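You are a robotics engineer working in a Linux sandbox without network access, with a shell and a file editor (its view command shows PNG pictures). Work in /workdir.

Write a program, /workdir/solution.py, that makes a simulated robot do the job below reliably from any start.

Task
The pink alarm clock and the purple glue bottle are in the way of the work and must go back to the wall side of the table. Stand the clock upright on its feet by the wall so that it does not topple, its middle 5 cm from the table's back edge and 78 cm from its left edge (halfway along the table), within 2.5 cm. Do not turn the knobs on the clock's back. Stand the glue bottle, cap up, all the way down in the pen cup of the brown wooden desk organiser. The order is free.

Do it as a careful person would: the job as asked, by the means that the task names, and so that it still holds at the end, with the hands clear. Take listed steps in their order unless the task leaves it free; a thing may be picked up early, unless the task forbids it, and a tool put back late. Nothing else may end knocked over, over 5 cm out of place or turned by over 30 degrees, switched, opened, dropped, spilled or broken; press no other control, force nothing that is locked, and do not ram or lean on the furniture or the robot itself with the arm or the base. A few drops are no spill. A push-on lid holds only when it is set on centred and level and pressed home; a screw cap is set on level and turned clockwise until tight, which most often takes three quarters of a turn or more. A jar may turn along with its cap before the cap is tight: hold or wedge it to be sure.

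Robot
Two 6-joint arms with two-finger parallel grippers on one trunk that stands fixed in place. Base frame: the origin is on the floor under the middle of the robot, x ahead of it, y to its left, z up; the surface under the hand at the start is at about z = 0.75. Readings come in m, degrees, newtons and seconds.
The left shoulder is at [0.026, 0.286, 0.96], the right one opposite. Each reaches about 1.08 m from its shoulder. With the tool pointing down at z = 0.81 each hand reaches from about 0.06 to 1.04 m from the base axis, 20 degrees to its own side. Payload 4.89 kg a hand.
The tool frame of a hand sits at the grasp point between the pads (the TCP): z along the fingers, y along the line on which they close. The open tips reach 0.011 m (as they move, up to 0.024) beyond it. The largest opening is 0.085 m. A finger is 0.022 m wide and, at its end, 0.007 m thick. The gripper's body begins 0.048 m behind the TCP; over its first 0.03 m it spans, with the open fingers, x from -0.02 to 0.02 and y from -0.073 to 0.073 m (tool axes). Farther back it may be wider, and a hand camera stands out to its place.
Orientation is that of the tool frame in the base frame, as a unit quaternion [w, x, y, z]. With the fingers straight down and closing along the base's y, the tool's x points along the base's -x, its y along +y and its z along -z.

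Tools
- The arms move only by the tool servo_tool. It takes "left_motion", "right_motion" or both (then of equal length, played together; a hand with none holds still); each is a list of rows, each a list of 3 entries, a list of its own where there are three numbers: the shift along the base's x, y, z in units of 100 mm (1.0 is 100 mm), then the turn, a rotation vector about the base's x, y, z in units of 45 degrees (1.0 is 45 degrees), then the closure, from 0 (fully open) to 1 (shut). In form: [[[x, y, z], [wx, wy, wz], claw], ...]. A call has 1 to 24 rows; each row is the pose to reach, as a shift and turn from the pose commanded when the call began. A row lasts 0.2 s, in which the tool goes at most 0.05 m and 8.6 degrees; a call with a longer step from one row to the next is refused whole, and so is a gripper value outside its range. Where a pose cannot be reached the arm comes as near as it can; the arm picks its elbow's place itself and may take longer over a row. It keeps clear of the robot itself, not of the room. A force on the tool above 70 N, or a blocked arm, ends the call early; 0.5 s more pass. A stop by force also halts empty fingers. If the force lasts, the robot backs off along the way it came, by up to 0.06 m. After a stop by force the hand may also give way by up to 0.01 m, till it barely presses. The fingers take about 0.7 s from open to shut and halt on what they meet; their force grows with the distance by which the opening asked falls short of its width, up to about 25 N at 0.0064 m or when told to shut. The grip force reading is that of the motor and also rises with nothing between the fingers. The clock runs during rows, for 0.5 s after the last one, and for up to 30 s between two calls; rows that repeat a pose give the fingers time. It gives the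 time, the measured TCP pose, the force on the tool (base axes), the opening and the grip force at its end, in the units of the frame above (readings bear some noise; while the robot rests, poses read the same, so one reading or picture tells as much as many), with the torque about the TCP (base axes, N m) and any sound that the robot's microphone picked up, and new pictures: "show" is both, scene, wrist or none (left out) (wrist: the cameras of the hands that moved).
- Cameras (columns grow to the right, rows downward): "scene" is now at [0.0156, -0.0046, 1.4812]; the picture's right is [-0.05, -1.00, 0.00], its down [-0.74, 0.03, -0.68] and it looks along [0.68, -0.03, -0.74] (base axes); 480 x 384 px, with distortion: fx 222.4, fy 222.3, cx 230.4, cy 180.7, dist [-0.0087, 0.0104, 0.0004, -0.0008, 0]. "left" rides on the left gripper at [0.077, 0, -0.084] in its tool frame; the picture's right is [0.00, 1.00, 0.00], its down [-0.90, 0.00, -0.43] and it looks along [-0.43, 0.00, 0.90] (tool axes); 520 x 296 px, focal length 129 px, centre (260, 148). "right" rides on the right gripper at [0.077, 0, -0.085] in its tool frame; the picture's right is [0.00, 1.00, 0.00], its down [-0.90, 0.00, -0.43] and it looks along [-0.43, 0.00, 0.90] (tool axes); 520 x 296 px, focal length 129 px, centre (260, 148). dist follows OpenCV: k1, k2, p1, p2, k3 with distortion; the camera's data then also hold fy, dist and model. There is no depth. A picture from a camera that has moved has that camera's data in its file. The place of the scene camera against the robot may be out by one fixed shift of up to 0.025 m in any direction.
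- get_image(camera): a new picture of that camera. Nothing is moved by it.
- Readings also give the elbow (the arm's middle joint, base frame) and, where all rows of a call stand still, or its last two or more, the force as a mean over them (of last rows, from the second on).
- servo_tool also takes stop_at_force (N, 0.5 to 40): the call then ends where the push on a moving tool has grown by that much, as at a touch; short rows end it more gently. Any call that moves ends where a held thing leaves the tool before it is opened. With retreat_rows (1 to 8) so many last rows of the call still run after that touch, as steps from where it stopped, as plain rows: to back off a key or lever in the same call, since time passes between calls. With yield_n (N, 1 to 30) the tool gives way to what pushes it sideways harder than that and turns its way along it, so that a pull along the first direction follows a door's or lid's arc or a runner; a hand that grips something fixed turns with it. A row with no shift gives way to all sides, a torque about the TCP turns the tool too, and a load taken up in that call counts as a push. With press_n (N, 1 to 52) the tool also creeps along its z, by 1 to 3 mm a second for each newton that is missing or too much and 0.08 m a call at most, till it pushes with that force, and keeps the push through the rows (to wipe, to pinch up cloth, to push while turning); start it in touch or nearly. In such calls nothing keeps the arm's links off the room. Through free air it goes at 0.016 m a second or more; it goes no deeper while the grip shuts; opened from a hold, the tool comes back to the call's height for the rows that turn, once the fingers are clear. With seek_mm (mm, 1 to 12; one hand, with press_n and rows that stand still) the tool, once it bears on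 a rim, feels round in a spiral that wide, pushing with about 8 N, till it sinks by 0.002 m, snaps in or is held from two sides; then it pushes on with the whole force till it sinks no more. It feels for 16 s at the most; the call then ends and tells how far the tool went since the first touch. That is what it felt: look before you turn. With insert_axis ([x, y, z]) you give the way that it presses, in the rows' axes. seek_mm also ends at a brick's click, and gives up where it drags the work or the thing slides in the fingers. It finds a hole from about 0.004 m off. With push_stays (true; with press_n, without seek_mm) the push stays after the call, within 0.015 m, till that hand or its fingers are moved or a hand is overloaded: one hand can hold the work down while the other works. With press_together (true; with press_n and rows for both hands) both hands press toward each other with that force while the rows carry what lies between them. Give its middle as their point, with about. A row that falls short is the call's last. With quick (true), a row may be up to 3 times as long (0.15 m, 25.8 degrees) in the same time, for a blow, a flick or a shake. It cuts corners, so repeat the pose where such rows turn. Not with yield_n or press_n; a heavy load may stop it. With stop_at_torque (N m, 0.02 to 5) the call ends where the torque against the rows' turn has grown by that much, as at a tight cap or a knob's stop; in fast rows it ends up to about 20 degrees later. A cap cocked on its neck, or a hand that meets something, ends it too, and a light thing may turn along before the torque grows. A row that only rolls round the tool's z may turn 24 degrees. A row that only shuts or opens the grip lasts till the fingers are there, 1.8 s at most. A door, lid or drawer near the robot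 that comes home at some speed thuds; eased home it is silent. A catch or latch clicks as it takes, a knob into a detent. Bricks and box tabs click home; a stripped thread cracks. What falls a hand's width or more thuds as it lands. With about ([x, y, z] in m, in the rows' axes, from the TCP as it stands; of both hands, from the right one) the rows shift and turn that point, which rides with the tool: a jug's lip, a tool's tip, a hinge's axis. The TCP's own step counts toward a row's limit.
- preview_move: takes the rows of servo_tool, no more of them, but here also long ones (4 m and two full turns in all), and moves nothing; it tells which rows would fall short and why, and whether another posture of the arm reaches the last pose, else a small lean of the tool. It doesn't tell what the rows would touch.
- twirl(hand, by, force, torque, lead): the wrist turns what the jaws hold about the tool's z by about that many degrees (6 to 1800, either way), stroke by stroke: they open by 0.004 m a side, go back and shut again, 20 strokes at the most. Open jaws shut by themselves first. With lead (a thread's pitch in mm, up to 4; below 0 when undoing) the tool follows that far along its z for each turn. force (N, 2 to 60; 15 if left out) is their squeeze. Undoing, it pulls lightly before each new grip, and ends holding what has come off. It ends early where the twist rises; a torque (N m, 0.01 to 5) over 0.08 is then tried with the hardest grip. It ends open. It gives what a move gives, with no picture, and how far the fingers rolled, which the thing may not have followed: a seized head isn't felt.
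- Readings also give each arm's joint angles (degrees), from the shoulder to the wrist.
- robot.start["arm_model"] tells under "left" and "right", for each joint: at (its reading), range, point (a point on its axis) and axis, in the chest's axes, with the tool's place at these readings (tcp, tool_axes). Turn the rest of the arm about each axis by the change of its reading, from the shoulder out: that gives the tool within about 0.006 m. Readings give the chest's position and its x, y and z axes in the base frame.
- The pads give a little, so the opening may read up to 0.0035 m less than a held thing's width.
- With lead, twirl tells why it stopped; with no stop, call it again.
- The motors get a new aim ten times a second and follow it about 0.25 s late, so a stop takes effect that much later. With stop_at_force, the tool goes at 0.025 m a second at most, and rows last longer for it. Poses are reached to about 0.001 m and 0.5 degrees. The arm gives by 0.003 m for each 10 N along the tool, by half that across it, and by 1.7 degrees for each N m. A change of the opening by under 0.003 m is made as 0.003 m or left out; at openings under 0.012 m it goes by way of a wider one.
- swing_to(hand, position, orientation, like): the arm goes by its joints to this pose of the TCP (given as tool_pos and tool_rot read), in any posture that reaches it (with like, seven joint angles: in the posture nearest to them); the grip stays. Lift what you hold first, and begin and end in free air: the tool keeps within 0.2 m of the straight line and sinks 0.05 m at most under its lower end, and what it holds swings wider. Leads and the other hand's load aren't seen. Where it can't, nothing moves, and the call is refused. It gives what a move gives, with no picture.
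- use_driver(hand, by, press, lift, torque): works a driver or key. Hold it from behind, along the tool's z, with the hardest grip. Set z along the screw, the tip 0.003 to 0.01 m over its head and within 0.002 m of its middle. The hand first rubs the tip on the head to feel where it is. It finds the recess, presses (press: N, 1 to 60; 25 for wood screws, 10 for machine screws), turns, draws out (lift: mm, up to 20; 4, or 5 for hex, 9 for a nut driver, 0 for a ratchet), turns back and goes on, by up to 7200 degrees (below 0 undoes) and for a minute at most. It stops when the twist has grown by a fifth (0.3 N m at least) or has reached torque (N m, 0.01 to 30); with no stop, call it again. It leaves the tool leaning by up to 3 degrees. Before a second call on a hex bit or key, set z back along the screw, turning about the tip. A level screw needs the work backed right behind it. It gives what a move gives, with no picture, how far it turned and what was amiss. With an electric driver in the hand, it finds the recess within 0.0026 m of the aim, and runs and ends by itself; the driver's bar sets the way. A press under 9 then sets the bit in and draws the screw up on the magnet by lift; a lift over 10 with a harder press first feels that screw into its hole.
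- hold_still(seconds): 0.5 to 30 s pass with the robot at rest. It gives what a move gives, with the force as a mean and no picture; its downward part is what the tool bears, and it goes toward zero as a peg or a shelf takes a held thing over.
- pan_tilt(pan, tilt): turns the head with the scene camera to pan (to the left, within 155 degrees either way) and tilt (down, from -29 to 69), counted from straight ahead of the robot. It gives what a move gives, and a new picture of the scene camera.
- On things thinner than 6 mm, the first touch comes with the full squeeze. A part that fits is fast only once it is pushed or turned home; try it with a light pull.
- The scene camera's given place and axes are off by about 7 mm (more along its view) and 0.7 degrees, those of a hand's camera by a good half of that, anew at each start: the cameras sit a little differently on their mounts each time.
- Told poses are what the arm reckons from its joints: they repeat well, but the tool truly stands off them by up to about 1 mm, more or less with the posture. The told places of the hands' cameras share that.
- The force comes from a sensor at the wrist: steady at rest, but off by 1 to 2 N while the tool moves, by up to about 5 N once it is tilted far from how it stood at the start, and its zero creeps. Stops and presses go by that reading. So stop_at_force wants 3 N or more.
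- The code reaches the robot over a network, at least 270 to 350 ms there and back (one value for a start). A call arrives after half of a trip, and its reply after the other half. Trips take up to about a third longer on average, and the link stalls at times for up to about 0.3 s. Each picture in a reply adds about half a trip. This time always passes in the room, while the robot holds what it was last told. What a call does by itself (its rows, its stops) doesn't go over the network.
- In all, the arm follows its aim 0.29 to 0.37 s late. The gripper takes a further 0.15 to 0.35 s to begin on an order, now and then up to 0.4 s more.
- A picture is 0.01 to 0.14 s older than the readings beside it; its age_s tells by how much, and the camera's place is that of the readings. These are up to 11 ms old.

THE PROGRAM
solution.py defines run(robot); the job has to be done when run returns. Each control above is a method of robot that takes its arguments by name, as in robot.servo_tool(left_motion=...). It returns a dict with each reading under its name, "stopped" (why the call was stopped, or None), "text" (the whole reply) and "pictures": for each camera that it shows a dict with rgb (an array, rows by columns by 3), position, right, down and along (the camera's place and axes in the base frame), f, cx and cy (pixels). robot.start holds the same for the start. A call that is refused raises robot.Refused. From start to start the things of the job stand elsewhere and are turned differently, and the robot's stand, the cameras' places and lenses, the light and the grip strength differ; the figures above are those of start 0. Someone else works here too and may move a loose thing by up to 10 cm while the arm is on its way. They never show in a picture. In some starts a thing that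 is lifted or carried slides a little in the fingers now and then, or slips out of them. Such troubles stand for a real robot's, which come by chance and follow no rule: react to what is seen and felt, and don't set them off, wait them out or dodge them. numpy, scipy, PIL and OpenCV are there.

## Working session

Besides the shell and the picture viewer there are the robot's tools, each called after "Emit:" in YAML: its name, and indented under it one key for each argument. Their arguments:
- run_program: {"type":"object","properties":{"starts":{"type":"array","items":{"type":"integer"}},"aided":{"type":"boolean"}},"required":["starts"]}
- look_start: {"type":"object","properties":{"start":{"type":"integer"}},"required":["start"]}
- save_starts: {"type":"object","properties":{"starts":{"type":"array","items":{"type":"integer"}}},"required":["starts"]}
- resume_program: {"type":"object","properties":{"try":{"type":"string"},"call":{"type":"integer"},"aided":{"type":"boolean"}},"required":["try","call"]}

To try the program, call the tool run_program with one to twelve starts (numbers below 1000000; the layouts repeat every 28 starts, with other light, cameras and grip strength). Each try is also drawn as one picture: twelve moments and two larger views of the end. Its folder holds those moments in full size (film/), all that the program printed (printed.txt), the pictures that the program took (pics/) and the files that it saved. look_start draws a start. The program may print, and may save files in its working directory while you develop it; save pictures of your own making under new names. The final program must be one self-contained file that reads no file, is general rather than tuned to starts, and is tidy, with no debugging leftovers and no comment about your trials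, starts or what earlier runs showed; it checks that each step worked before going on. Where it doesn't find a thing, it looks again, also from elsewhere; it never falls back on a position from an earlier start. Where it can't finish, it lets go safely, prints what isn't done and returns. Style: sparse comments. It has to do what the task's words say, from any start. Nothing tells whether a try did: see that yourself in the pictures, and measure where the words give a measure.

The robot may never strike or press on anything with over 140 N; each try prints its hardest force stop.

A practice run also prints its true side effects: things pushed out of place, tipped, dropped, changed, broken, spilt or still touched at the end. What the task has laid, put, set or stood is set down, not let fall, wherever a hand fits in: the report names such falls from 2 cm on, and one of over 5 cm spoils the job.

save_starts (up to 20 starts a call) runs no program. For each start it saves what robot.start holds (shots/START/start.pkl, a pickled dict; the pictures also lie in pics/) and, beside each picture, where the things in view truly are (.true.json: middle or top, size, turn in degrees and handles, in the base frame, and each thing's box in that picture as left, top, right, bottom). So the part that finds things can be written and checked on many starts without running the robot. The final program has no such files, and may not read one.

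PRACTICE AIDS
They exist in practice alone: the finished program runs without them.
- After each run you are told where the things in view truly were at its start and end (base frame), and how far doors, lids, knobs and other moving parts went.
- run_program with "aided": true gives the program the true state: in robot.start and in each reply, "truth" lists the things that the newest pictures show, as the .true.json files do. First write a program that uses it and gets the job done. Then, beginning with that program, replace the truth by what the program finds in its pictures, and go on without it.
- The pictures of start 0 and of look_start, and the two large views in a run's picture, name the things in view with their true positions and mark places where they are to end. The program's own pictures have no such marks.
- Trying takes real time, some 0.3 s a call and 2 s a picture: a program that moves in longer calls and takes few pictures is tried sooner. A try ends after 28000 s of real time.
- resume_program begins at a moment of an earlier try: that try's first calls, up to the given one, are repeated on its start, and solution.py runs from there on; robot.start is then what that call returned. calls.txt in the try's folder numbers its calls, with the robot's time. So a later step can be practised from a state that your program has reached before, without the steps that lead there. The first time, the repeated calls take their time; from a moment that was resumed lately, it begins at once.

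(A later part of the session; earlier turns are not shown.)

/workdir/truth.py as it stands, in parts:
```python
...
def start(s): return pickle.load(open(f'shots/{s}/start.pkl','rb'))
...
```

View /tmp/a.png

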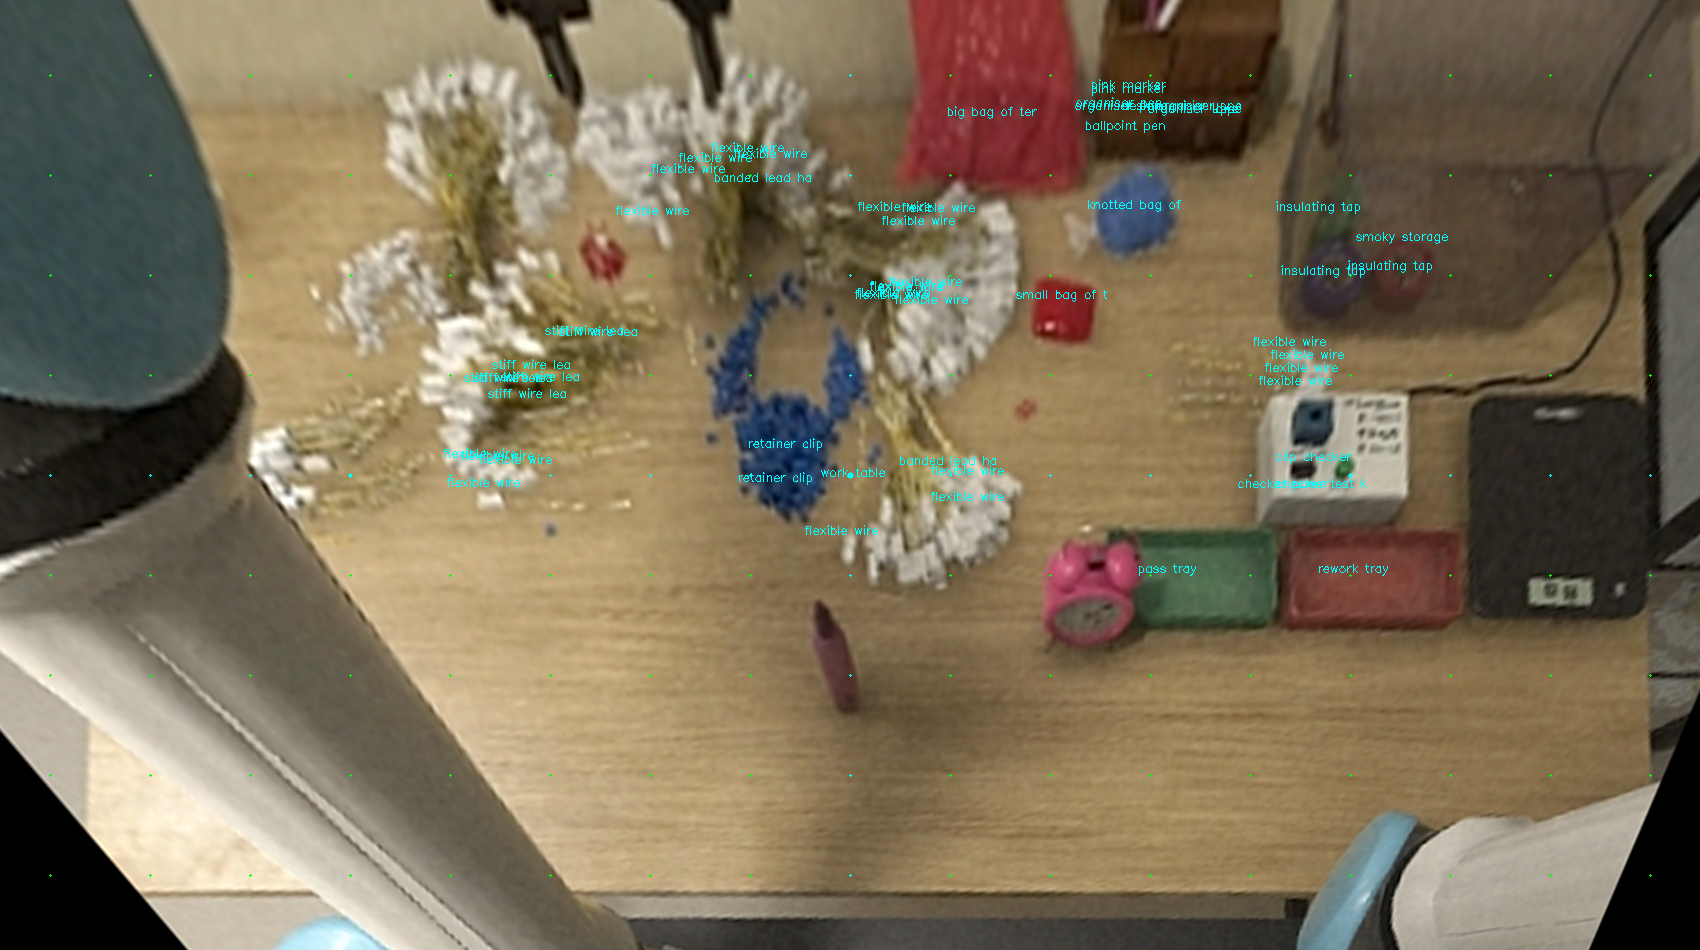

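```bash
cd /workdir; cat > dev/motion.py <<'E'
import numpy as np, cv2, pickle
from scipy.spatial.transform import Rotation as Rot

DOWN = np.diag([-1.0, 1.0, -1.0])
UP = np.array([0.0, 0.0, 1.0])

class Trouble(Exception):
    pass

class Dropped(Trouble):
    pass

def axes_of(pose):
    return Rot.from_euler('ZXY', [pose[3], pose[5], -pose[4]], degrees=True).as_matrix() @ DOWN

def pose_of(point, axes, near=0.0):
    yaw, bank, pitch = Rot.from_matrix(axes @ DOWN).as_euler('ZXY', degrees=True)
    return np.r_[point, near + (yaw - near + 180) % 360 - 180, -pitch, bank]

def shifted(pose, by=(0, 0, 0), back=0.0):
    return np.r_[pose[:3] + by - back * axes_of(pose)[:, 2], pose[3:]]

class Arm:
    def __init__(self, robot, hand):
        self.robot, self.hand, self.claw = robot, hand, 0.0
        self.pose = np.zeros(6)
        self.read(robot.start)

    def read(self, reply):
        w, *v = reply[self.hand + '_tool_rot']
        self.pose = pose_of(reply[self.hand + '_tool_pos'], Rot.from_quat([*v, w]).as_matrix(), self.pose[3])
        self.opening = reply[self.hand + '_opening']
        self.force = np.array(reply[self.hand + '_ft_force'])
        self.reply = reply

    def path(self, poses, step, turn):
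        out, last = [], self.pose
        for pose in map(np.array, poses):
            d = pose - last
            n = int(max(1, np.ceil(np.linalg.norm(d[:3]) / step), np.ceil(np.abs(d[3:]).sum() / turn)))
            out += [last + d * k / n for k in range(1, n + 1)]
            last = pose
        return out

    def rows(self, path):
        back = axes_of(self.pose).T
        return {self.hand + '_motion': [[((p - self.pose)[:3] * 10).tolist(),
                (Rot.from_matrix(axes_of(p) @ back).as_rotvec(degrees=True) / 45).tolist(), self.claw] for p in path]}

    def reaches(self, *poses):
        try:
            reply = self.robot.preview_move(**self.rows(self.path(poses, 1.0, 60)))
        except self.robot.Refused as e:
            note('refused', e)
            return False
        if 'fall short' in reply['text']: note('preview', self.hand, np.round(poses[0], 2), reply['text'][:150])
        return 'fall short' not in reply['text']

    def go(self, *poses, step=0.04, touch=None):
        path = self.path(poses, step, 7.0)
        extra = {'stop_at_force': touch} if touch else {}
        for k in range(0, len(path), 24):
            reply = self.robot.servo_tool(**self.rows(path[k:k + 24]), **extra)
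            self.read(reply)
            note('go', self.hand, reply['time_s'], np.round(self.pose, 3), np.round(self.pose - path[k:k + 24][-1], 3)[:3], self.force, self.opening, reply['stopped'], [l for l in reply['text'].split('\n') if 'sound' in l or 'heard' in l])
            if 'left the tool' in (reply['stopped'] or ''):
                raise Dropped('it slipped out of the fingers')
            if reply['stopped'] and touch:
                return True
            miss = np.abs(self.pose - path[k:k + 24][-1])
            if reply['stopped'] or miss[:3].max() > 0.01 or miss[3:].max() > 5:
                raise Trouble('the arm fell short')
        return False

    def grip(self, claw):
        self.claw = claw
        self.read(self.robot.servo_tool(**self.rows([self.pose] * 3)))
        note('grip', self.hand, claw, self.opening, self.force)

def note(*a):
    with open('notes.txt', 'a') as f, np.printoptions(suppress=True, linewidth=250): print(*a, file=f)
E
cat > solution.py <<'E'
exec(open('/workdir/dev/motion.py').read())
def run(robot):
    A = {h: Arm(robot, h) for h in ('left', 'right')}
    T = {t['name']: t for t in robot.start['truth']}
    log = []
    def look(c, tag):
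        r = robot.get_image(camera=c)
        for t in r['truth']: T[t['name']] = t
        keep = {t['name']: t for t in r['truth'] if t['name'] in ('alarm clock', 'glue bottle', 'organiser pen cup', 'work table', 'desk organiser', 'clock alarm knob', 'clock time knob') or 'cap' in t['name']}
        log.append(dict(cam=c, tag=tag, pic=r['pictures'][c], truth=keep, pose=A[c].pose.copy() if c in A else None, opening=A[c].opening if c in A else None))
        pickle.dump(log, open('log.pkl', 'wb'))
        note('   ', tag, [(t['centre'], t['yaw'], t['tilt']) for n, t in keep.items() if n in ('alarm clock', 'glue bottle')])
    PARK = {'left': np.array([0.62, 0.55, 1.1, 0, 10, 0]), 'right': np.array([0.62, -0.5, 1.1, 0, 10, 0])}
    def park(a):
        a.go(np.r_[a.pose[:2], max(a.pose[2], 1.05), a.pose[3:]], PARK[a.hand])
    for h in A: park(A[h]); look(h, 'park')
    robot.pan_tilt(pan=0, tilt=47); look('scene', 'scene')
    tx, ty, _ = T['work table']['centre']
    A['left'].go([0.75, 0.68, 1.03, 0, 5, 0]); look('left', 'corner'); park(A['left'])
    def survey(name):
        look('scene', 'scene_' + name)
        p = np.array(T[name]['centre'])
        a = A['left' if p[1] > -0.1 else 'right']
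        for d, yaw, pitch in (((0, 0, 0.2), 0, -10), ((-0.03, 0.10, 0.17), -40, 10), ((-0.03, -0.10, 0.17), 40, 10)):
            q = np.r_[p[:2] + d[:2], 0.8 + d[2], yaw, pitch, 0]
            if a.reaches(q): a.go(q); look(a.hand, 'survey_' + name)
        park(a)
    for attempt in range(3):
        t = T['glue bottle']
        if t['tilt'] > 10: break
        c = np.array(T['organiser pen cup']['top']) + [0.002, 0.006, 0]
        def hold(p, yaw, pitch): return shifted(np.r_[p[:2], 0.866, yaw, pitch, 0], back=0.008)
        p = np.array(t['centre'])
        for hand, pitch, dyaw in [(h, l, d) for l in (45, 35) for h in ('right', 'left') for d in (0, -20, 20)]:
            a = A[hand]
            yaw = np.degrees(np.arctan2(p[1] + (.42 if hand == 'right' else -.42), p[0] - .06)) + (-25 if hand == 'right' else 25) + dyaw
            g = hold(p, yaw, pitch); e = hold(c, 0, pitch)
            if a.reaches(shifted(g, UP * 0.1, 0.07), shifted(g, back=0.07), g, shifted(g, UP * 0.165), shifted(e, UP * 0.165), e): break
        note('plan', hand, yaw, pitch)
        try:
            a.go(shifted(g, UP * 0.1, 0.07)); look(hand, 'b_hover')
            for k in range(3):
                p = np.array(T['glue bottle']['centre']); g = hold(p, yaw, pitch)
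                a.go(shifted(g, back=0.07)); look(hand, 'b_pre')
                if np.abs(p - T['glue bottle']['centre']).max() < 0.003: break
            a.go(g, step=0.015); look(hand, 'b_at'); a.grip(1); look(hand, 'b_shut')
            a.go(shifted(g, UP * 0.165), step=0.03); look(hand, 'b_lift')
            a.go(shifted(e, [-0.05, -0.06, 0.165])); look(hand, 'b_cuplook')
            a.go(shifted(e, [0, 0, 0.15]), step=0.02); look(hand, 'b_above')
            if not a.go(shifted(e, [0, 0, 0.10]), step=0.01, touch=5):
                look(hand, 'b_mouth')
                a.go(shifted(e, [0, 0, -0.004]), step=0.01, touch=5)
            look(hand, 'b_down'); a.grip(0.55); look(hand, 'b_open')
            a.go(shifted(a.pose, back=0.07), step=0.015); a.grip(0); look(hand, 'b_back')
            a.go(shifted(a.pose, [0, -0.04, 0.08])); look(hand, 'b_check')
            park(a); break
        except Trouble as e:
            note('TROUBLE', e); look(hand, 'b_lost'); a.grip(0); park(a); survey('glue bottle')
    for attempt in range(3):
        t = T['alarm clock']
        if t['tilt'] > 10: break
        def hold(t, pitch):
            yaw = t['yaw'] + 90; r = np.radians(yaw)
            return np.r_[np.array(t['centre']) + [-0.009 * np.cos(r), -0.009 * np.sin(r), -0.007], yaw, pitch, 0]
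        for hand, pitch in [(h, l) for l in (50, 42) for h in (('left', 'right') if ty > 0 else ('right', 'left'))]:
            a = A[hand]; g = hold(t, pitch); e = np.r_[tx + 0.3455, ty + 0.008, 0.814, 0, pitch, 0]
            if a.reaches(shifted(g, UP * 0.1, 0.07), shifted(g, back=0.07), g, shifted(g, UP * 0.11), shifted(e, UP * 0.11), e): break
        note('plan', hand, pitch)
        try:
            a.go(shifted(g, UP * 0.1, 0.07)); look(hand, 'c_hover')
            for k in range(3):
                t = T['alarm clock']; g = hold(t, pitch)
                a.go(shifted(g, UP * 0.01, 0.06)); look(hand, 'c_pre')
                if np.abs(np.array(t['centre']) - T['alarm clock']['centre']).max() < 0.003: break
            a.go(shifted(g, UP * 0.01), g, step=0.008); look(hand, 'c_at'); a.grip(1); look(hand, 'c_shut')
            a.go(shifted(g, UP * 0.11), step=0.03); look(hand, 'c_lift')
            a.go(shifted(e, [-0.03, 0, 0.11])); look(hand, 'c_above')
            if not a.go(shifted(e, [0, 0, 0.08]), shifted(e, [0, 0, 0.02]), step=0.01, touch=4):
                look(hand, 'c_low')
                a.go(shifted(e, [0, 0, -0.01]), step=0.005, touch=4)
            look(hand, 'c_down'); a.grip(0); look(hand, 'c_open')
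            a.go(shifted(a.pose, back=0.07), step=0.01); look(hand, 'c_back')
            a.go(shifted(a.pose, UP * 0.08)); look(hand, 'c_check')
            park(a); break
        except Trouble as e:
            note('TROUBLE', e); look(hand, 'c_lost'); a.grip(0); park(a); survey('alarm clock')
    look('scene', 'end')
E
```

```text
(no output)
```

Emit:
run_program:
  starts: [9,10,11,12,13,14,15,16,17,5]
  aided: true

```text
start 9: the program ran to its end; ended at 102 s after 61 calls; force stops 0; side effects: none; picture: runs/009_start9/film.png
truly, at the start (base frame, m): alarm clock middle [0.46, -0.091, 0.821], turned -90.0 degrees; work table middle [0.599, 0.12, 0.375], turned -90.0 degrees; glue bottle middle [0.365, 0.145, 0.818], turned 1.0 degrees; organiser pen cup top [0.966, -0.134, 0.754], turned -90.0 degrees; checker power switch middle [0.588, -0.297, 0.791], turned to -12.0 degrees (shut -12.0, open 12.0); checker test key middle [0.588, -0.335, 0.794], slid to -0.0 (shut 0.0, open 0.003); alarm switch middle [0.482, -0.086, 0.831], slid to 0.0 (shut 0.0, open 0.009); clip checker middle [0.615, -0.335, 0.778], turned -90.0 degrees; pass tray middle [0.503, -0.197, 0.763], turned -90.0 degrees; clock alarm knob middle [0.483, -0.075, 0.813], turned to -0.0 degrees (shut 0.0, open 360.0); flexible wire lead middle [0.678, -0.312, 0.754], turned -178.0 degrees; rework tray middle [0.503, -0.377, 0.763], turned -90.0 degrees; flexible wire lead middle [0.691, -0.318, 0.754], turned 179.0 degrees; flexible wire lead middle [0.612, 0.462, 0.754], turned 26.0 degrees; stiff wire lead middle [0.74, 0.382, 0.769], turned -173.0 degrees; glue bottle cap middle [0.365, 0.145, 0.88], turned 1.0 degrees
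truly, at the end (base frame, m): alarm clock middle [0.954, 0.126, 0.821], turned -90.0 degrees; work table middle [0.599, 0.12, 0.375], turned -90.0 degrees; glue bottle middle [0.967, -0.128, 0.822], turned -30.0 degrees; organiser pen cup top [0.966, -0.134, 0.754], turned -90.0 degrees; stiff wire lead middle [0.694, 0.466, 0.775], turned -179.0 degrees; stiff wire lead middle [0.694, 0.477, 0.771], turned -176.0 degrees; stiff wire lead middle [0.707, 0.449, 0.77], turned -167.0 degrees; stiff wire lead middle [0.695, 0.44, 0.77], turned -11.0 degrees; stiff wire lead middle [0.677, 0.453, 0.763], turned 20.0 degrees; stiff wire lead middle [0.67, 0.466, 0.762], turned 34.0 degrees; stiff wire lead middle [0.727, 0.436, 0.772], turned -168.0 degrees; flexible wire lead middle [0.633, 0.529, 0.754], turned 26.0 degrees; parts scale middle [0.575, -0.559, 0.759], turned -90.0 degrees; stiff wire lead middle [0.673, 0.467, 0.755], turned 27.0 degrees; flexible wire lead middle [0.624, 0.515, 0.754], turned 27.0 degrees; checker test key middle [0.588, -0.335, 0.794], slid to -0.0 (shut 0.0, open 0.003)
truly, parts that move: checker power switch turns from -12 (shut) to 12 (open) degrees: -12 at the start, -12 to -12 on the way, -12 at the end; checker test key slides from 0 (shut) to 3 (open) mm: -0 at the start, -0 to -0 on the way, -0 at the end; alarm switch slides from 0 (shut) to 9 (open) mm: 0 at the start, 0 to 0 on the way, 0 at the end; clock alarm knob turns from 0 (shut) to 360 (open) degrees: -0 at the start, -0 to -0 on the way, -0 at the end; organiser upper drawer slides from 0 (shut) to 42 (open) mm: 0 at the start, 0 to 0.2 on the way, 0.2 at the end; organiser lower drawer slides from 0 (shut) to 42 (open) mm: 0 at the start, 0 to 0 on the way, 0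 at the end

start 10: the program ran to its end; ended at 97 s after 61 calls; force stops 0; side effects: none; picture: runs/009_start10/film.png
truly, at the start (base frame, m): alarm clock middle [0.46, -0.091, 0.821], turned -90.0 degrees; work table middle [0.599, 0.12, 0.375], turned -90.0 degrees; glue bottle middle [0.378, 0.122, 0.818], turned -44.0 degrees; organiser pen cup top [0.966, -0.134, 0.754], turned -90.0 degrees; alarm switch middle [0.482, -0.086, 0.831], slid to 0.0 (shut 0.0, open 0.009); clock time knob middle [0.483, -0.107, 0.813], turned to -0.0 degrees (shut 0.0, open 360.0); flexible wire lead middle [0.541, 0.136, 0.754], turned 80.0 degrees; glue bottle cap middle [0.378, 0.122, 0.88], turned -44.0 degrees; checker power switch middle [0.588, -0.297, 0.791], turned to -12.0 degrees (shut -12.0, open 12.0); clock alarm knob middle [0.483, -0.075, 0.813], turned to -0.0 degrees (shut 0.0, open 360.0); checker test key middle [0.588, -0.335, 0.794], slid to -0.0 (shut 0.0, open 0.003); banded lead hank middle [0.611, 0.042, 0.769], turned -90.0 degrees; pass tray middle [0.503, -0.197, 0.763], turned -90.0 degrees; flexible wire lead middle [0.575, 0.01, 0.783], turned 122.0 degrees; flexible wire lead middle [0.601, 0.01, 0.775], turned 135.0 degrees; flexible wire lead middle [0.776, 0.086, 0.788], turned 141.0 degrees
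truly, at the end (base frame, m): alarm clock middle [0.955, 0.127, 0.821], turned -90.0 degrees; work table middle [0.599, 0.12, 0.375], turned -90.0 degrees; glue bottle middle [0.968, -0.127, 0.822], turned -74.0 degrees; organiser pen cup top [0.966, -0.134, 0.754], turned -90.0 degrees; stiff wire lead middle [0.694, 0.466, 0.775], turned -179.0 degrees; stiff wire lead middle [0.694, 0.477, 0.771], turned -176.0 degrees; stiff wire lead middle [0.707, 0.449, 0.77], turned -167.0 degrees; stiff wire lead middle [0.695, 0.44, 0.77], turned -11.0 degrees; stiff wire lead middle [0.67, 0.466, 0.762], turned 34.0 degrees; stiff wire lead middle [0.727, 0.436, 0.772], turned -168.0 degrees; flexible wire lead middle [0.633, 0.529, 0.754], turned 26.0 degrees; parts scale middle [0.575, -0.559, 0.759], turned -90.0 degrees; flexible wire lead middle [0.624, 0.515, 0.754], turned 27.0 degrees; checker test key middle [0.588, -0.335, 0.794], slid to -0.0 (shut 0.0, open 0.003); flexible wire lead middle [0.618, 0.497, 0.754], turned 34.0 degrees; flexible wire lead middle [0.589, 0.494, 0.754], turned 1.0 degrees
truly, parts that move: alarm switch slides from 0 (shut) to 9 (open) mm: 0 at the start, 0 to 0 on the way, 0 at the end; clock time knob turns from 0 (shut) to 360 (open) degrees: -0 at the start, -0 to -0 on the way, -0 at the end; checker power switch turns from -12 (shut) to 12 (open) degrees: -12 at the start, -12 to -12 on the way, -12 at the end; clock alarm knob turns from 0 (shut) to 360 (open) degrees: -0 at the start, -0 to -0 on the way, -0 at the end; checker test key slides from 0 (shut) to 3 (open) mm: -0 at the start, -0 to -0 on the way, -0 at the end; organiser upper drawer slides from 0 (shut) to 42 (open) mm: 0 at the start, 0 to 0.9 on the way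, 0.9 at the end; organiser lower drawer slides from 0 (shut) to 42 (open) mm: 0 at the start, 0 to 0 on the way, 0 at the end

start 11: the program ran to its end; ended at 179 s after 109 calls; force stops 0; side effects: none; picture: runs/009_start11/film.png
truly, at the start (base frame, m): alarm clock middle [0.46, -0.091, 0.821], turned -90.0 degrees; work table middle [0.599, 0.12, 0.375], turned -90.0 degrees; glue bottle middle [0.276, 0.018, 0.818], turned -176.0 degrees; organiser pen cup top [0.966, -0.134, 0.754], turned -90.0 degrees; checker power switch middle [0.588, -0.297, 0.791], turned to -12.0 degrees (shut -12.0, open 12.0); clock time knob middle [0.483, -0.107, 0.813], turned to -0.0 degrees (shut 0.0, open 360.0); checker test key middle [0.588, -0.335, 0.794], slid to -0.0 (shut 0.0, open 0.003); pass tray middle [0.503, -0.197, 0.763], turned -90.0 degrees; flexible wire lead middle [0.541, 0.136, 0.754], turned 80.0 degrees; clip checker middle [0.615, -0.335, 0.778], turned -90.0 degrees; flexible wire lead middle [0.678, -0.312, 0.754], turned -178.0 degrees; banded lead hank middle [0.611, 0.042, 0.769], turned -90.0 degrees; flexible wire lead middle [0.691, -0.318, 0.754], turned 179.0 degrees; flexible wire lead middle [0.575, 0.01, 0.783], turned 122.0 degrees; rework tray middle [0.503, -0.377, 0.763], turned -90.0 degrees; flexible wire lead middle [0.704, -0.324, 0.754], turned 177.0 degrees
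truly, at the end (base frame, m): alarm clock middle [0.954, 0.127, 0.821], turned -90.0 degrees; work table middle [0.599, 0.12, 0.375], turned -90.0 degrees; glue bottle middle [0.97, -0.128, 0.822], turned 150.0 degrees; organiser pen cup top [0.966, -0.134, 0.754], turned -90.0 degrees; stiff wire lead middle [0.694, 0.466, 0.775], turned -179.0 degrees; stiff wire lead middle [0.694, 0.477, 0.771], turned -176.0 degrees; stiff wire lead middle [0.707, 0.449, 0.77], turned -167.0 degrees; stiff wire lead middle [0.695, 0.44, 0.77], turned -11.0 degrees; stiff wire lead middle [0.677, 0.453, 0.763], turned 20.0 degrees; stiff wire lead middle [0.722, 0.469, 0.769], turned -19.0 degrees; stiff wire lead middle [0.67, 0.466, 0.762], turned 34.0 degrees; stiff wire lead middle [0.727, 0.436, 0.772], turned -168.0 degrees; parts scale middle [0.575, -0.559, 0.759], turned -90.0 degrees; flexible wire lead middle [0.633, 0.529, 0.754], turned 26.0 degrees; checker test key middle [0.588, -0.335, 0.794], slid to -0.0 (shut 0.0, open 0.003); stiff wire lead middle [0.673, 0.467, 0.755], turned 27.0 degrees
truly, parts that move: checker power switch turns from -12 (shut) to 12 (open) degrees: -12 at the start, -12 to -12 on the way, -12 at the end; clock time knob turns from 0 (shut) to 360 (open) degrees: -0 at the start, -0 to -0 on the way, -0 at the end; checker test key slides from 0 (shut) to 3 (open) mm: -0 at the start, -0 to -0 on the way, -0 at the end; alarm switch slides from 0 (shut) to 9 (open) mm: 0 at the start, 0 to 0 on the way, 0 at the end; clock alarm knob turns from 0 (shut) to 360 (open) degrees: -0 at the start, -0 to -0 on the way, -0 at the end; parts scale tare button slides from 0 (shut) to 2 (open) mm: -0 at the start, -0 to -0 on the way, -0 at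 the end; organiser upper drawer slides from 0 (shut) to 42 (open) mm: 0 at the start, 0 to 1 on the way, 1 at the end; organiser lower drawer slides from 0 (shut) to 42 (open) mm: 0 at the start, 0 to 0 on the way, 0 at the end

start 12: the program ran to its end; ended at 100 s after 61 calls; force stops 0; side effects: none; picture: runs/009_start12/film.png
truly, at the start (base frame, m): alarm clock middle [0.46, -0.091, 0.821], turned -90.0 degrees; work table middle [0.599, 0.12, 0.375], turned -90.0 degrees; glue bottle middle [0.421, 0.188, 0.818], turned -179.0 degrees; organiser pen cup top [0.966, -0.134, 0.754], turned -90.0 degrees; checker power switch middle [0.588, -0.297, 0.791], turned to -12.0 degrees (shut -12.0, open 12.0); checker test key middle [0.588, -0.335, 0.794], slid to -0.0 (shut 0.0, open 0.003); clock time knob middle [0.483, -0.107, 0.813], turned to -0.0 degrees (shut 0.0, open 360.0); clip checker middle [0.615, -0.335, 0.778], turned -90.0 degrees; pass tray middle [0.503, -0.197, 0.763], turned -90.0 degrees; clock alarm knob middle [0.483, -0.075, 0.813], turned to -0.0 degrees (shut 0.0, open 360.0); stiff wire lead middle [0.74, 0.382, 0.769], turned -173.0 degrees; glue bottle cap middle [0.421, 0.188, 0.88], turned -179.0 degrees; flexible wire lead middle [0.678, -0.312, 0.754], turned -178.0 degrees; stiff wire lead middle [0.741, 0.396, 0.765], turned 159.0 degrees; stiff wire lead middle [0.695, 0.44, 0.77], turned -11.0 degrees; stiff wire lead middle [0.715, 0.421, 0.766], turned -35.0 degrees
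truly, at the end (base frame, m): alarm clock middle [0.954, 0.127, 0.821], turned -90.0 degrees; work table middle [0.599, 0.12, 0.375], turned -90.0 degrees; glue bottle middle [0.969, -0.129, 0.822], turned 148.0 degrees; organiser pen cup top [0.966, -0.134, 0.754], turned -90.0 degrees; stiff wire lead middle [0.694, 0.466, 0.775], turned -179.0 degrees; stiff wire lead middle [0.694, 0.477, 0.771], turned -176.0 degrees; stiff wire lead middle [0.707, 0.449, 0.77], turned -167.0 degrees; stiff wire lead middle [0.695, 0.44, 0.77], turned -11.0 degrees; stiff wire lead middle [0.677, 0.453, 0.763], turned 20.0 degrees; stiff wire lead middle [0.67, 0.466, 0.762], turned 34.0 degrees; stiff wire lead middle [0.727, 0.436, 0.772], turned -168.0 degrees; stiff wire lead middle [0.732, 0.453, 0.767], turned -10.0 degrees; parts scale middle [0.575, -0.559, 0.759], turned -90.0 degrees; flexible wire lead middle [0.633, 0.529, 0.754], turned 26.0 degrees; stiff wire lead middle [0.673, 0.467, 0.755], turned 27.0 degrees; flexible wire lead middle [0.624, 0.515, 0.754], turned 27.0 degrees
truly, parts that move: checker power switch turns from -12 (shut) to 12 (open) degrees: -12 at the start, -12 to -12 on the way, -12 at the end; checker test key slides from 0 (shut) to 3 (open) mm: -0 at the start, -0 to -0 on the way, -0 at the end; clock time knob turns from 0 (shut) to 360 (open) degrees: -0 at the start, -0 to -0 on the way, -0 at the end; clock alarm knob turns from 0 (shut) to 360 (open) degrees: -0 at the start, -0 to -0 on the way, -0 at the end; alarm switch slides from 0 (shut) to 9 (open) mm: 0 at the start, 0 to 0 on the way, 0 at the end; organiser upper drawer slides from 0 (shut) to 42 (open) mm: 0 at the start, 0 to 1.1 on the way, 1.1 at the end; organiser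 lower drawer slides from 0 (shut) to 42 (open) mm: 0 at the start, 0 to 0.1 on the way, 0.1 at the end

start 13: the program ran to its end; ended at 99 s after 59 calls; force stops 0; side effects: none; picture: runs/009_start13/film.png
truly, at the start (base frame, m): alarm clock middle [0.46, -0.041, 0.821], turned -90.0 degrees; work table middle [0.599, 0.17, 0.375], turned -90.0 degrees; glue bottle middle [0.344, 0.128, 0.818], turned -110.0 degrees; organiser pen cup top [0.966, -0.084, 0.754], turned -90.0 degrees; checker test key middle [0.588, -0.285, 0.794], slid to -0.0 (shut 0.0, open 0.003); checker power switch middle [0.588, -0.247, 0.791], turned to -12.0 degrees (shut -12.0, open 12.0); clip checker middle [0.615, -0.285, 0.778], turned -90.0 degrees; flexible wire lead middle [0.678, -0.262, 0.754], turned -178.0 degrees; flexible wire lead middle [0.691, -0.268, 0.754], turned 179.0 degrees; flexible wire lead middle [0.704, -0.274, 0.754], turned 177.0 degrees; flexible wire lead middle [0.717, -0.28, 0.754], turned 175.0 degrees; flexible wire lead middle [0.73, -0.262, 0.754], turned 173.0 degrees; insulating tape roll middle [0.8, -0.29, 0.763], turned -90.0 degrees; smoky storage box middle [0.835, -0.365, 0.825], turned -90.0 degrees; insulating tape roll middle [0.805, -0.357, 0.763], turned -90.0 degrees; rework tray middle [0.503, -0.327, 0.763], turned -90.0 degrees
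truly, at the end (base frame, m): alarm clock middle [0.964, 0.178, 0.821], turned -87.0 degrees; work table middle [0.599, 0.17, 0.375], turned -90.0 degrees; glue bottle middle [0.966, -0.079, 0.822], turned -147.0 degrees; organiser pen cup top [0.966, -0.085, 0.754], turned -90.0 degrees; stiff wire lead middle [0.694, 0.516, 0.775], turned -179.0 degrees; stiff wire lead middle [0.695, 0.49, 0.77], turned -11.0 degrees; stiff wire lead middle [0.707, 0.499, 0.77], turned -167.0 degrees; stiff wire lead middle [0.694, 0.527, 0.771], turned -176.0 degrees; stiff wire lead middle [0.677, 0.503, 0.763], turned 20.0 degrees; stiff wire lead middle [0.727, 0.486, 0.772], turned -168.0 degrees; stiff wire lead middle [0.67, 0.516, 0.762], turned 34.0 degrees; parts scale middle [0.575, -0.509, 0.759], turned -90.0 degrees; stiff wire lead middle [0.673, 0.517, 0.755], turned 27.0 degrees; flexible wire lead middle [0.618, 0.547, 0.754], turned 34.0 degrees; flexible wire lead middle [0.616, 0.53, 0.754], turned -141.0 degrees; flexible wire lead middle [0.624, 0.565, 0.754], turned 27.0 degrees
truly, parts that move: checker test key slides from 0 (shut) to 3 (open) mm: -0 at the start, -0 to -0 on the way, -0 at the end; checker power switch turns from -12 (shut) to 12 (open) degrees: -12 at the start, -12 to -12 on the way, -12 at the end; alarm switch slides from 0 (shut) to 9 (open) mm: 0 at the start, 0 to 0 on the way, 0 at the end; clock alarm knob turns from 0 (shut) to 360 (open) degrees: -0 at the start, -0 to -0 on the way, -0 at the end; clock time knob turns from 0 (shut) to 360 (open) degrees: -0 at the start, -0 to -0 on the way, -0 at the end; organiser upper drawer slides from 0 (shut) to 42 (open) mm: 0 at the start, 0 to 0.6 on the way, 0.6 at the end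; organiser lower drawer slides from 0 (shut) to 42 (open) mm: 0 at the start, 0 to 0 on the way, 0 at the end

start 14: the program ran to its end; ended at 142 s after 115 calls; force stops 0; side effects: none; picture: runs/009_start14/film.png
truly, at the start (base frame, m): alarm clock middle [0.46, -0.091, 0.821], turned -90.0 degrees; work table middle [0.599, 0.12, 0.375], turned -90.0 degrees; glue bottle middle [0.268, 0.275, 0.818], turned -103.0 degrees; organiser pen cup top [0.966, -0.134, 0.754], turned -90.0 degrees; checker power switch middle [0.588, -0.297, 0.791], turned to -12.0 degrees (shut -12.0, open 12.0); checker test key middle [0.588, -0.335, 0.794], slid to -0.0 (shut 0.0, open 0.003); flexible wire lead middle [0.678, -0.312, 0.754], turned -178.0 degrees; clip checker middle [0.615, -0.335, 0.778], turned -90.0 degrees; flexible wire lead middle [0.691, -0.318, 0.754], turned 179.0 degrees; retainer clip middle [0.589, 0.219, 0.771], turned 23.0 degrees; flexible wire lead middle [0.73, -0.312, 0.754], turned 173.0 degrees; flexible wire lead middle [0.704, -0.324, 0.754], turned 177.0 degrees; flexible wire lead middle [0.717, -0.33, 0.754], turned 175.0 degrees; flexible wire lead middle [0.612, 0.462, 0.754], turned 26.0 degrees; retainer clip middle [0.594, 0.203, 0.767], turned -91.0 degrees; stiff wire lead middle [0.695, 0.44, 0.77], turned -11.0 degrees
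truly, at the end (base frame, m): alarm clock middle [0.933, 0.128, 0.821], turned -118.0 degrees; work table middle [0.599, 0.12, 0.375], turned -90.0 degrees; glue bottle middle [0.268, 0.275, 0.818], turned -103.0 degrees; organiser pen cup top [0.966, -0.134, 0.754], turned -90.0 degrees; stiff wire lead middle [0.694, 0.466, 0.775], turned -179.0 degrees; stiff wire lead middle [0.694, 0.477, 0.771], turned -176.0 degrees; stiff wire lead middle [0.707, 0.449, 0.77], turned -167.0 degrees; stiff wire lead middle [0.695, 0.44, 0.77], turned -11.0 degrees; stiff wire lead middle [0.677, 0.453, 0.763], turned 20.0 degrees; stiff wire lead middle [0.695, 0.45, 0.764], turned 18.0 degrees; stiff wire lead middle [0.67, 0.466, 0.762], turned 34.0 degrees; stiff wire lead middle [0.727, 0.436, 0.772], turned -168.0 degrees; parts scale middle [0.575, -0.559, 0.759], turned -90.0 degrees; flexible wire lead middle [0.633, 0.529, 0.754], turned 26.0 degrees; stiff wire lead middle [0.673, 0.467, 0.755], turned 27.0 degrees; flexible wire lead middle [0.624, 0.515, 0.754], turned 27.0 degrees
truly, parts that move: checker power switch turns from -12 (shut) to 12 (open) degrees: -12 at the start, -12 to -12 on the way, -12 at the end; checker test key slides from 0 (shut) to 3 (open) mm: -0 at the start, -0 to -0 on the way, -0 at the end; parts scale tare button slides from 0 (shut) to 2 (open) mm: -0 at the start, -0 to -0 on the way, -0 at the end; alarm switch slides from 0 (shut) to 9 (open) mm: 0 at the start, 0 to 0 on the way, 0 at the end; clock alarm knob turns from 0 (shut) to 360 (open) degrees: -0 at the start, -0 to -0 on the way, 0 at the end; clock time knob turns from 0 (shut) to 360 (open) degrees: -0 at the start, -0 to -0 on the way, 0 at the end

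start 15: the program ran to its end; ended at 96 s after 61 calls; force stops 0; side effects: none; picture: runs/009_start15/film.png
truly, at the start (base frame, m): alarm clock middle [0.46, -0.091, 0.821], turned -90.0 degrees; work table middle [0.599, 0.12, 0.375], turned -90.0 degrees; glue bottle middle [0.326, 0.153, 0.818], turned 151.0 degrees; organiser pen cup top [0.966, -0.134, 0.754], turned -90.0 degrees; checker power switch middle [0.588, -0.297, 0.791], turned to -12.0 degrees (shut -12.0, open 12.0); checker test key middle [0.588, -0.335, 0.794], slid to -0.0 (shut 0.0, open 0.003); clip checker middle [0.615, -0.335, 0.778], turned -90.0 degrees; flexible wire lead middle [0.678, -0.312, 0.754], turned -178.0 degrees; flexible wire lead middle [0.691, -0.318, 0.754], turned 179.0 degrees; flexible wire lead middle [0.704, -0.324, 0.754], turned 177.0 degrees; flexible wire lead middle [0.717, -0.33, 0.754], turned 175.0 degrees; flexible wire lead middle [0.73, -0.312, 0.754], turned 173.0 degrees; glue bottle cap middle [0.326, 0.153, 0.88], turned 151.0 degrees; pass tray middle [0.503, -0.197, 0.763], turned -90.0 degrees; clock time knob middle [0.483, -0.107, 0.813], turned to -0.0 degrees (shut 0.0, open 360.0); alarm switch middle [0.482, -0.086, 0.831], slid to 0.0 (shut 0.0, open 0.009)
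truly, at the end (base frame, m): alarm clock middle [0.954, 0.128, 0.821], turned -90.0 degrees; work table middle [0.599, 0.12, 0.375], turned -90.0 degrees; glue bottle middle [0.968, -0.127, 0.822], turned 107.0 degrees; organiser pen cup top [0.966, -0.134, 0.754], turned -90.0 degrees; stiff wire lead middle [0.694, 0.466, 0.775], turned -179.0 degrees; stiff wire lead middle [0.694, 0.477, 0.771], turned -176.0 degrees; stiff wire lead middle [0.707, 0.449, 0.77], turned -167.0 degrees; stiff wire lead middle [0.695, 0.44, 0.77], turned -11.0 degrees; stiff wire lead middle [0.677, 0.453, 0.763], turned 20.0 degrees; stiff wire lead middle [0.67, 0.466, 0.762], turned 34.0 degrees; stiff wire lead middle [0.727, 0.436, 0.772], turned -168.0 degrees; flexible wire lead middle [0.633, 0.529, 0.754], turned 26.0 degrees; parts scale middle [0.575, -0.559, 0.759], turned -90.0 degrees; stiff wire lead middle [0.673, 0.467, 0.755], turned 27.0 degrees; flexible wire lead middle [0.624, 0.515, 0.754], turned 27.0 degrees; stiff wire lead middle [0.688, 0.444, 0.759], turned -63.0 degrees
truly, parts that move: checker power switch turns from -12 (shut) to 12 (open) degrees: -12 at the start, -12 to -12 on the way, -12 at the end; checker test key slides from 0 (shut) to 3 (open) mm: -0 at the start, -0 to -0 on the way, -0 at the end; clock time knob turns from 0 (shut) to 360 (open) degrees: -0 at the start, -0 to -0 on the way, -0 at the end; alarm switch slides from 0 (shut) to 9 (open) mm: 0 at the start, 0 to 0 on the way, 0 at the end; organiser upper drawer slides from 0 (shut) to 42 (open) mm: 0 at the start, 0 to 0.2 on the way, 0.2 at the end; organiser lower drawer slides from 0 (shut) to 42 (open) mm: 0 at the start, 0 to 0 on the way, 0 at the end

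start 16: the program ran to its end; ended at 106 s after 61 calls; force stops 0; side effects: none; picture: runs/009_start16/film.png
truly, at the start (base frame, m): alarm clock middle [0.46, -0.141, 0.821], turned -90.0 degrees; work table middle [0.599, 0.07, 0.375], turned -90.0 degrees; glue bottle middle [0.371, 0.238, 0.818], turned 19.0 degrees; organiser pen cup top [0.966, -0.184, 0.754], turned -90.0 degrees; checker power switch middle [0.588, -0.347, 0.791], turned to -12.0 degrees (shut -12.0, open 12.0); checker test key middle [0.588, -0.385, 0.794], slid to -0.0 (shut 0.0, open 0.003); glue bottle cap middle [0.371, 0.238, 0.88], turned 19.0 degrees; clip checker middle [0.615, -0.385, 0.778], turned -90.0 degrees; flexible wire lead middle [0.678, -0.362, 0.754], turned -178.0 degrees; flexible wire lead middle [0.691, -0.368, 0.754], turned 179.0 degrees; flexible wire lead middle [0.704, -0.374, 0.754], turned 177.0 degrees; flexible wire lead middle [0.73, -0.362, 0.754], turned 173.0 degrees; flexible wire lead middle [0.717, -0.38, 0.754], turned 175.0 degrees; insulating tape roll middle [0.8, -0.39, 0.763], turned -90.0 degrees; pass tray middle [0.503, -0.247, 0.763], turned -90.0 degrees; clock time knob middle [0.483, -0.157, 0.813], turned to -0.0 degrees (shut 0.0, open 360.0)
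truly, at the end (base frame, m): alarm clock middle [0.954, 0.077, 0.821], turned -90.0 degrees; work table middle [0.599, 0.07, 0.375], turned -90.0 degrees; glue bottle middle [0.969, -0.178, 0.822], turned -17.0 degrees; organiser pen cup top [0.966, -0.184, 0.754], turned -90.0 degrees; checker test key middle [0.588, -0.385, 0.794], slid to -0.0 (shut 0.0, open 0.003); stiff wire lead middle [0.694, 0.416, 0.775], turned -179.0 degrees; stiff wire lead middle [0.694, 0.427, 0.771], turned -176.0 degrees; checker power switch middle [0.588, -0.347, 0.791], turned to -12.0 degrees (shut -12.0, open 12.0); stiff wire lead middle [0.707, 0.399, 0.77], turned -167.0 degrees; clip checker middle [0.615, -0.385, 0.778], turned -90.0 degrees; stiff wire lead middle [0.677, 0.403, 0.763], turned 20.0 degrees; stiff wire lead middle [0.695, 0.39, 0.77], turned -11.0 degrees; finished wire lead middle [0.63, 0.65, 0.767], turned -170.0 degrees; finished wire lead middle [0.625, 0.617, 0.757], turned -165.0 degrees; stiff wire lead middle [0.67, 0.416, 0.762], turned 34.0 degrees; finished wire lead middle [0.58, 0.642, 0.762], turned 8.0 degrees
truly, parts that move: checker power switch turns from -12 (shut) to 12 (open) degrees: -12 at the start, -12 to -12 on the way, -12 at the end; checker test key slides from 0 (shut) to 3 (open) mm: -0 at the start, -0 to -0 on the way, -0 at the end; clock time knob turns from 0 (shut) to 360 (open) degrees: -0 at the start, -0 to -0 on the way, -0 at the end; organiser upper drawer slides from 0 (shut) to 42 (open) mm: 0 at the start, 0 to 0.3 on the way, 0.3 at the end; organiser lower drawer slides from 0 (shut) to 42 (open) mm: 0 at the start, 0 to 0 on the way, 0 at the end

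start 17: the program ran to its end; ended at 104 s after 61 calls; force stops 0; side effects: alarm clock tipped; lead stray was pushed out of place; lock was pushed out of place; lead stray was pushed out of place; alarm clock was dropped, not set down; alarm clock was let fall 7 cm into its place; picture: runs/009_start17/film.png
truly, at the start (base frame, m): alarm clock middle [0.46, -0.041, 0.821], turned -90.0 degrees; work table middle [0.599, 0.17, 0.375], turned -90.0 degrees; glue bottle middle [0.431, 0.284, 0.818], turned 139.0 degrees; organiser pen cup top [0.966, -0.084, 0.754], turned -90.0 degrees; glue bottle cap middle [0.431, 0.284, 0.88], turned 139.0 degrees; checker power switch middle [0.588, -0.247, 0.791], turned to -12.0 degrees (shut -12.0, open 12.0); checker test key middle [0.588, -0.285, 0.794], slid to -0.0 (shut 0.0, open 0.003); flexible wire lead middle [0.678, -0.262, 0.754], turned -178.0 degrees; flexible wire lead middle [0.691, -0.268, 0.754], turned 179.0 degrees; clip checker middle [0.615, -0.285, 0.778], turned -90.0 degrees; flexible wire lead middle [0.73, -0.262, 0.754], turned 173.0 degrees; flexible wire lead middle [0.704, -0.274, 0.754], turned 177.0 degrees; flexible wire lead middle [0.717, -0.28, 0.754], turned 175.0 degrees; insulating tape roll middle [0.8, -0.29, 0.763], turned -90.0 degrees; retainer clip middle [0.589, 0.269, 0.771], turned 23.0 degrees; retainer clip middle [0.594, 0.253, 0.767], turned -91.0 degrees
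truly, at the end (base frame, m): alarm clock middle [0.608, 0.001, 0.78], turned -49.0 degrees; work table middle [0.599, 0.17, 0.375], turned -90.0 degrees; glue bottle middle [0.97, -0.078, 0.822], turned 104.0 degrees; organiser pen cup top [0.966, -0.084, 0.754], turned -90.0 degrees; stiff wire lead middle [0.694, 0.516, 0.775], turned -179.0 degrees; stiff wire lead middle [0.695, 0.49, 0.77], turned -11.0 degrees; stiff wire lead middle [0.707, 0.499, 0.77], turned -167.0 degrees; stiff wire lead middle [0.694, 0.527, 0.771], turned -176.0 degrees; stiff wire lead middle [0.677, 0.503, 0.763], turned 20.0 degrees; stiff wire lead middle [0.722, 0.519, 0.769], turned -19.0 degrees; stiff wire lead middle [0.695, 0.5, 0.764], turned 18.0 degrees; stiff wire lead middle [0.727, 0.486, 0.772], turned -168.0 degrees; stiff wire lead middle [0.67, 0.516, 0.762], turned 34.0 degrees; stiff wire lead middle [0.715, 0.471, 0.766], turned -35.0 degrees; stiff wire lead middle [0.688, 0.494, 0.759], turned -63.0 degrees; parts scale middle [0.575, -0.509, 0.759], turned -90.0 degrees
truly, parts that move: checker power switch turns from -12 (shut) to 12 (open) degrees: -12 at the start, -12 to -12 on the way, -12 at the end; checker test key slides from 0 (shut) to 3 (open) mm: -0 at the start, -0 to -0 on the way, -0 at the end; organiser upper drawer slides from 0 (shut) to 42 (open) mm: 0 at the start, 0 to 0.4 on the way, 0.4 at the end; organiser lower drawer slides from 0 (shut) to 42 (open) mm: 0 at the start, 0 to 0 on the way, 0 at the end; parts scale tare button slides from 0 (shut) to 2 (open) mm: -0 at the start, -0 to -0 on the way, -0 at the end

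start 5: the program ran to its end; ended at 98 s after 62 calls; force stops 0; side effects: none; picture: runs/009_start5/film.png
truly, at the start (base frame, m): alarm clock middle [0.46, -0.091, 0.821], turned -90.0 degrees; work table middle [0.599, 0.12, 0.375], turned -90.0 degrees; glue bottle middle [0.27, -0.063, 0.818], turned 150.0 degrees; organiser pen cup top [0.966, -0.134, 0.754], turned -90.0 degrees; checker test key middle [0.588, -0.335, 0.794], slid to -0.0 (shut 0.0, open 0.003); checker power switch middle [0.588, -0.297, 0.791], turned to -12.0 degrees (shut -12.0, open 12.0); clip checker middle [0.615, -0.335, 0.778], turned -90.0 degrees; flexible wire lead middle [0.678, -0.312, 0.754], turned -178.0 degrees; flexible wire lead middle [0.691, -0.318, 0.754], turned 179.0 degrees; flexible wire lead middle [0.704, -0.324, 0.754], turned 177.0 degrees; flexible wire lead middle [0.717, -0.33, 0.754], turned 175.0 degrees; flexible wire lead middle [0.731, -0.312, 0.754], turned 173.0 degrees; smoky storage box middle [0.835, -0.415, 0.825], turned -90.0 degrees; insulating tape roll middle [0.8, -0.34, 0.763], turned -90.0 degrees; insulating tape roll middle [0.805, -0.407, 0.763], turned -90.0 degrees; rework tray middle [0.503, -0.377, 0.763], turned -90.0 degrees
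truly, at the end (base frame, m): alarm clock middle [0.949, 0.126, 0.821], turned -91.0 degrees; work table middle [0.599, 0.12, 0.375], turned -90.0 degrees; glue bottle middle [0.968, -0.128, 0.822], turned 135.0 degrees; organiser pen cup top [0.966, -0.134, 0.754], turned -90.0 degrees; stiff wire lead middle [0.694, 0.466, 0.775], turned -179.0 degrees; stiff wire lead middle [0.694, 0.477, 0.771], turned -176.0 degrees; stiff wire lead middle [0.707, 0.449, 0.77], turned -167.0 degrees; stiff wire lead middle [0.695, 0.44, 0.77], turned -11.0 degrees; stiff wire lead middle [0.677, 0.454, 0.763], turned 20.0 degrees; stiff wire lead middle [0.695, 0.45, 0.764], turned 18.0 degrees; stiff wire lead middle [0.67, 0.467, 0.762], turned 34.0 degrees; stiff wire lead middle [0.726, 0.436, 0.772], turned -168.0 degrees; parts scale middle [0.575, -0.559, 0.759], turned -90.0 degrees; flexible wire lead middle [0.633, 0.529, 0.754], turned 26.0 degrees; flexible wire lead middle [0.624, 0.515, 0.754], turned 27.0 degrees; checker test key middle [0.588, -0.335, 0.794], slid to -0.0 (shut 0.0, open 0.003)
truly, parts that move: checker test key slides from 0 (shut) to 3 (open) mm: -0 at the start, -0 to -0 on the way, -0 at the end; checker power switch turns from -12 (shut) to 12 (open) degrees: -12 at the start, -12 to -12 on the way, -12 at the end; clock alarm knob turns from 0 (shut) to 360 (open) degrees: -0 at the start, -0 to -0 on the way, -0 at the end; clock time knob turns from 0 (shut) to 360 (open) degrees: -0 at the start, -0 to -0 on the way, -0 at the end; organiser upper drawer slides from 0 (shut) to 42 (open) mm: 0 at the start, 0 to 0.9 on the way, 0.9 at the end; organiser lower drawer slides from 0 (shut) to 42 (open) mm: 0 at the start, 0 to 0.1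 on the way, 0.1 at the end
```

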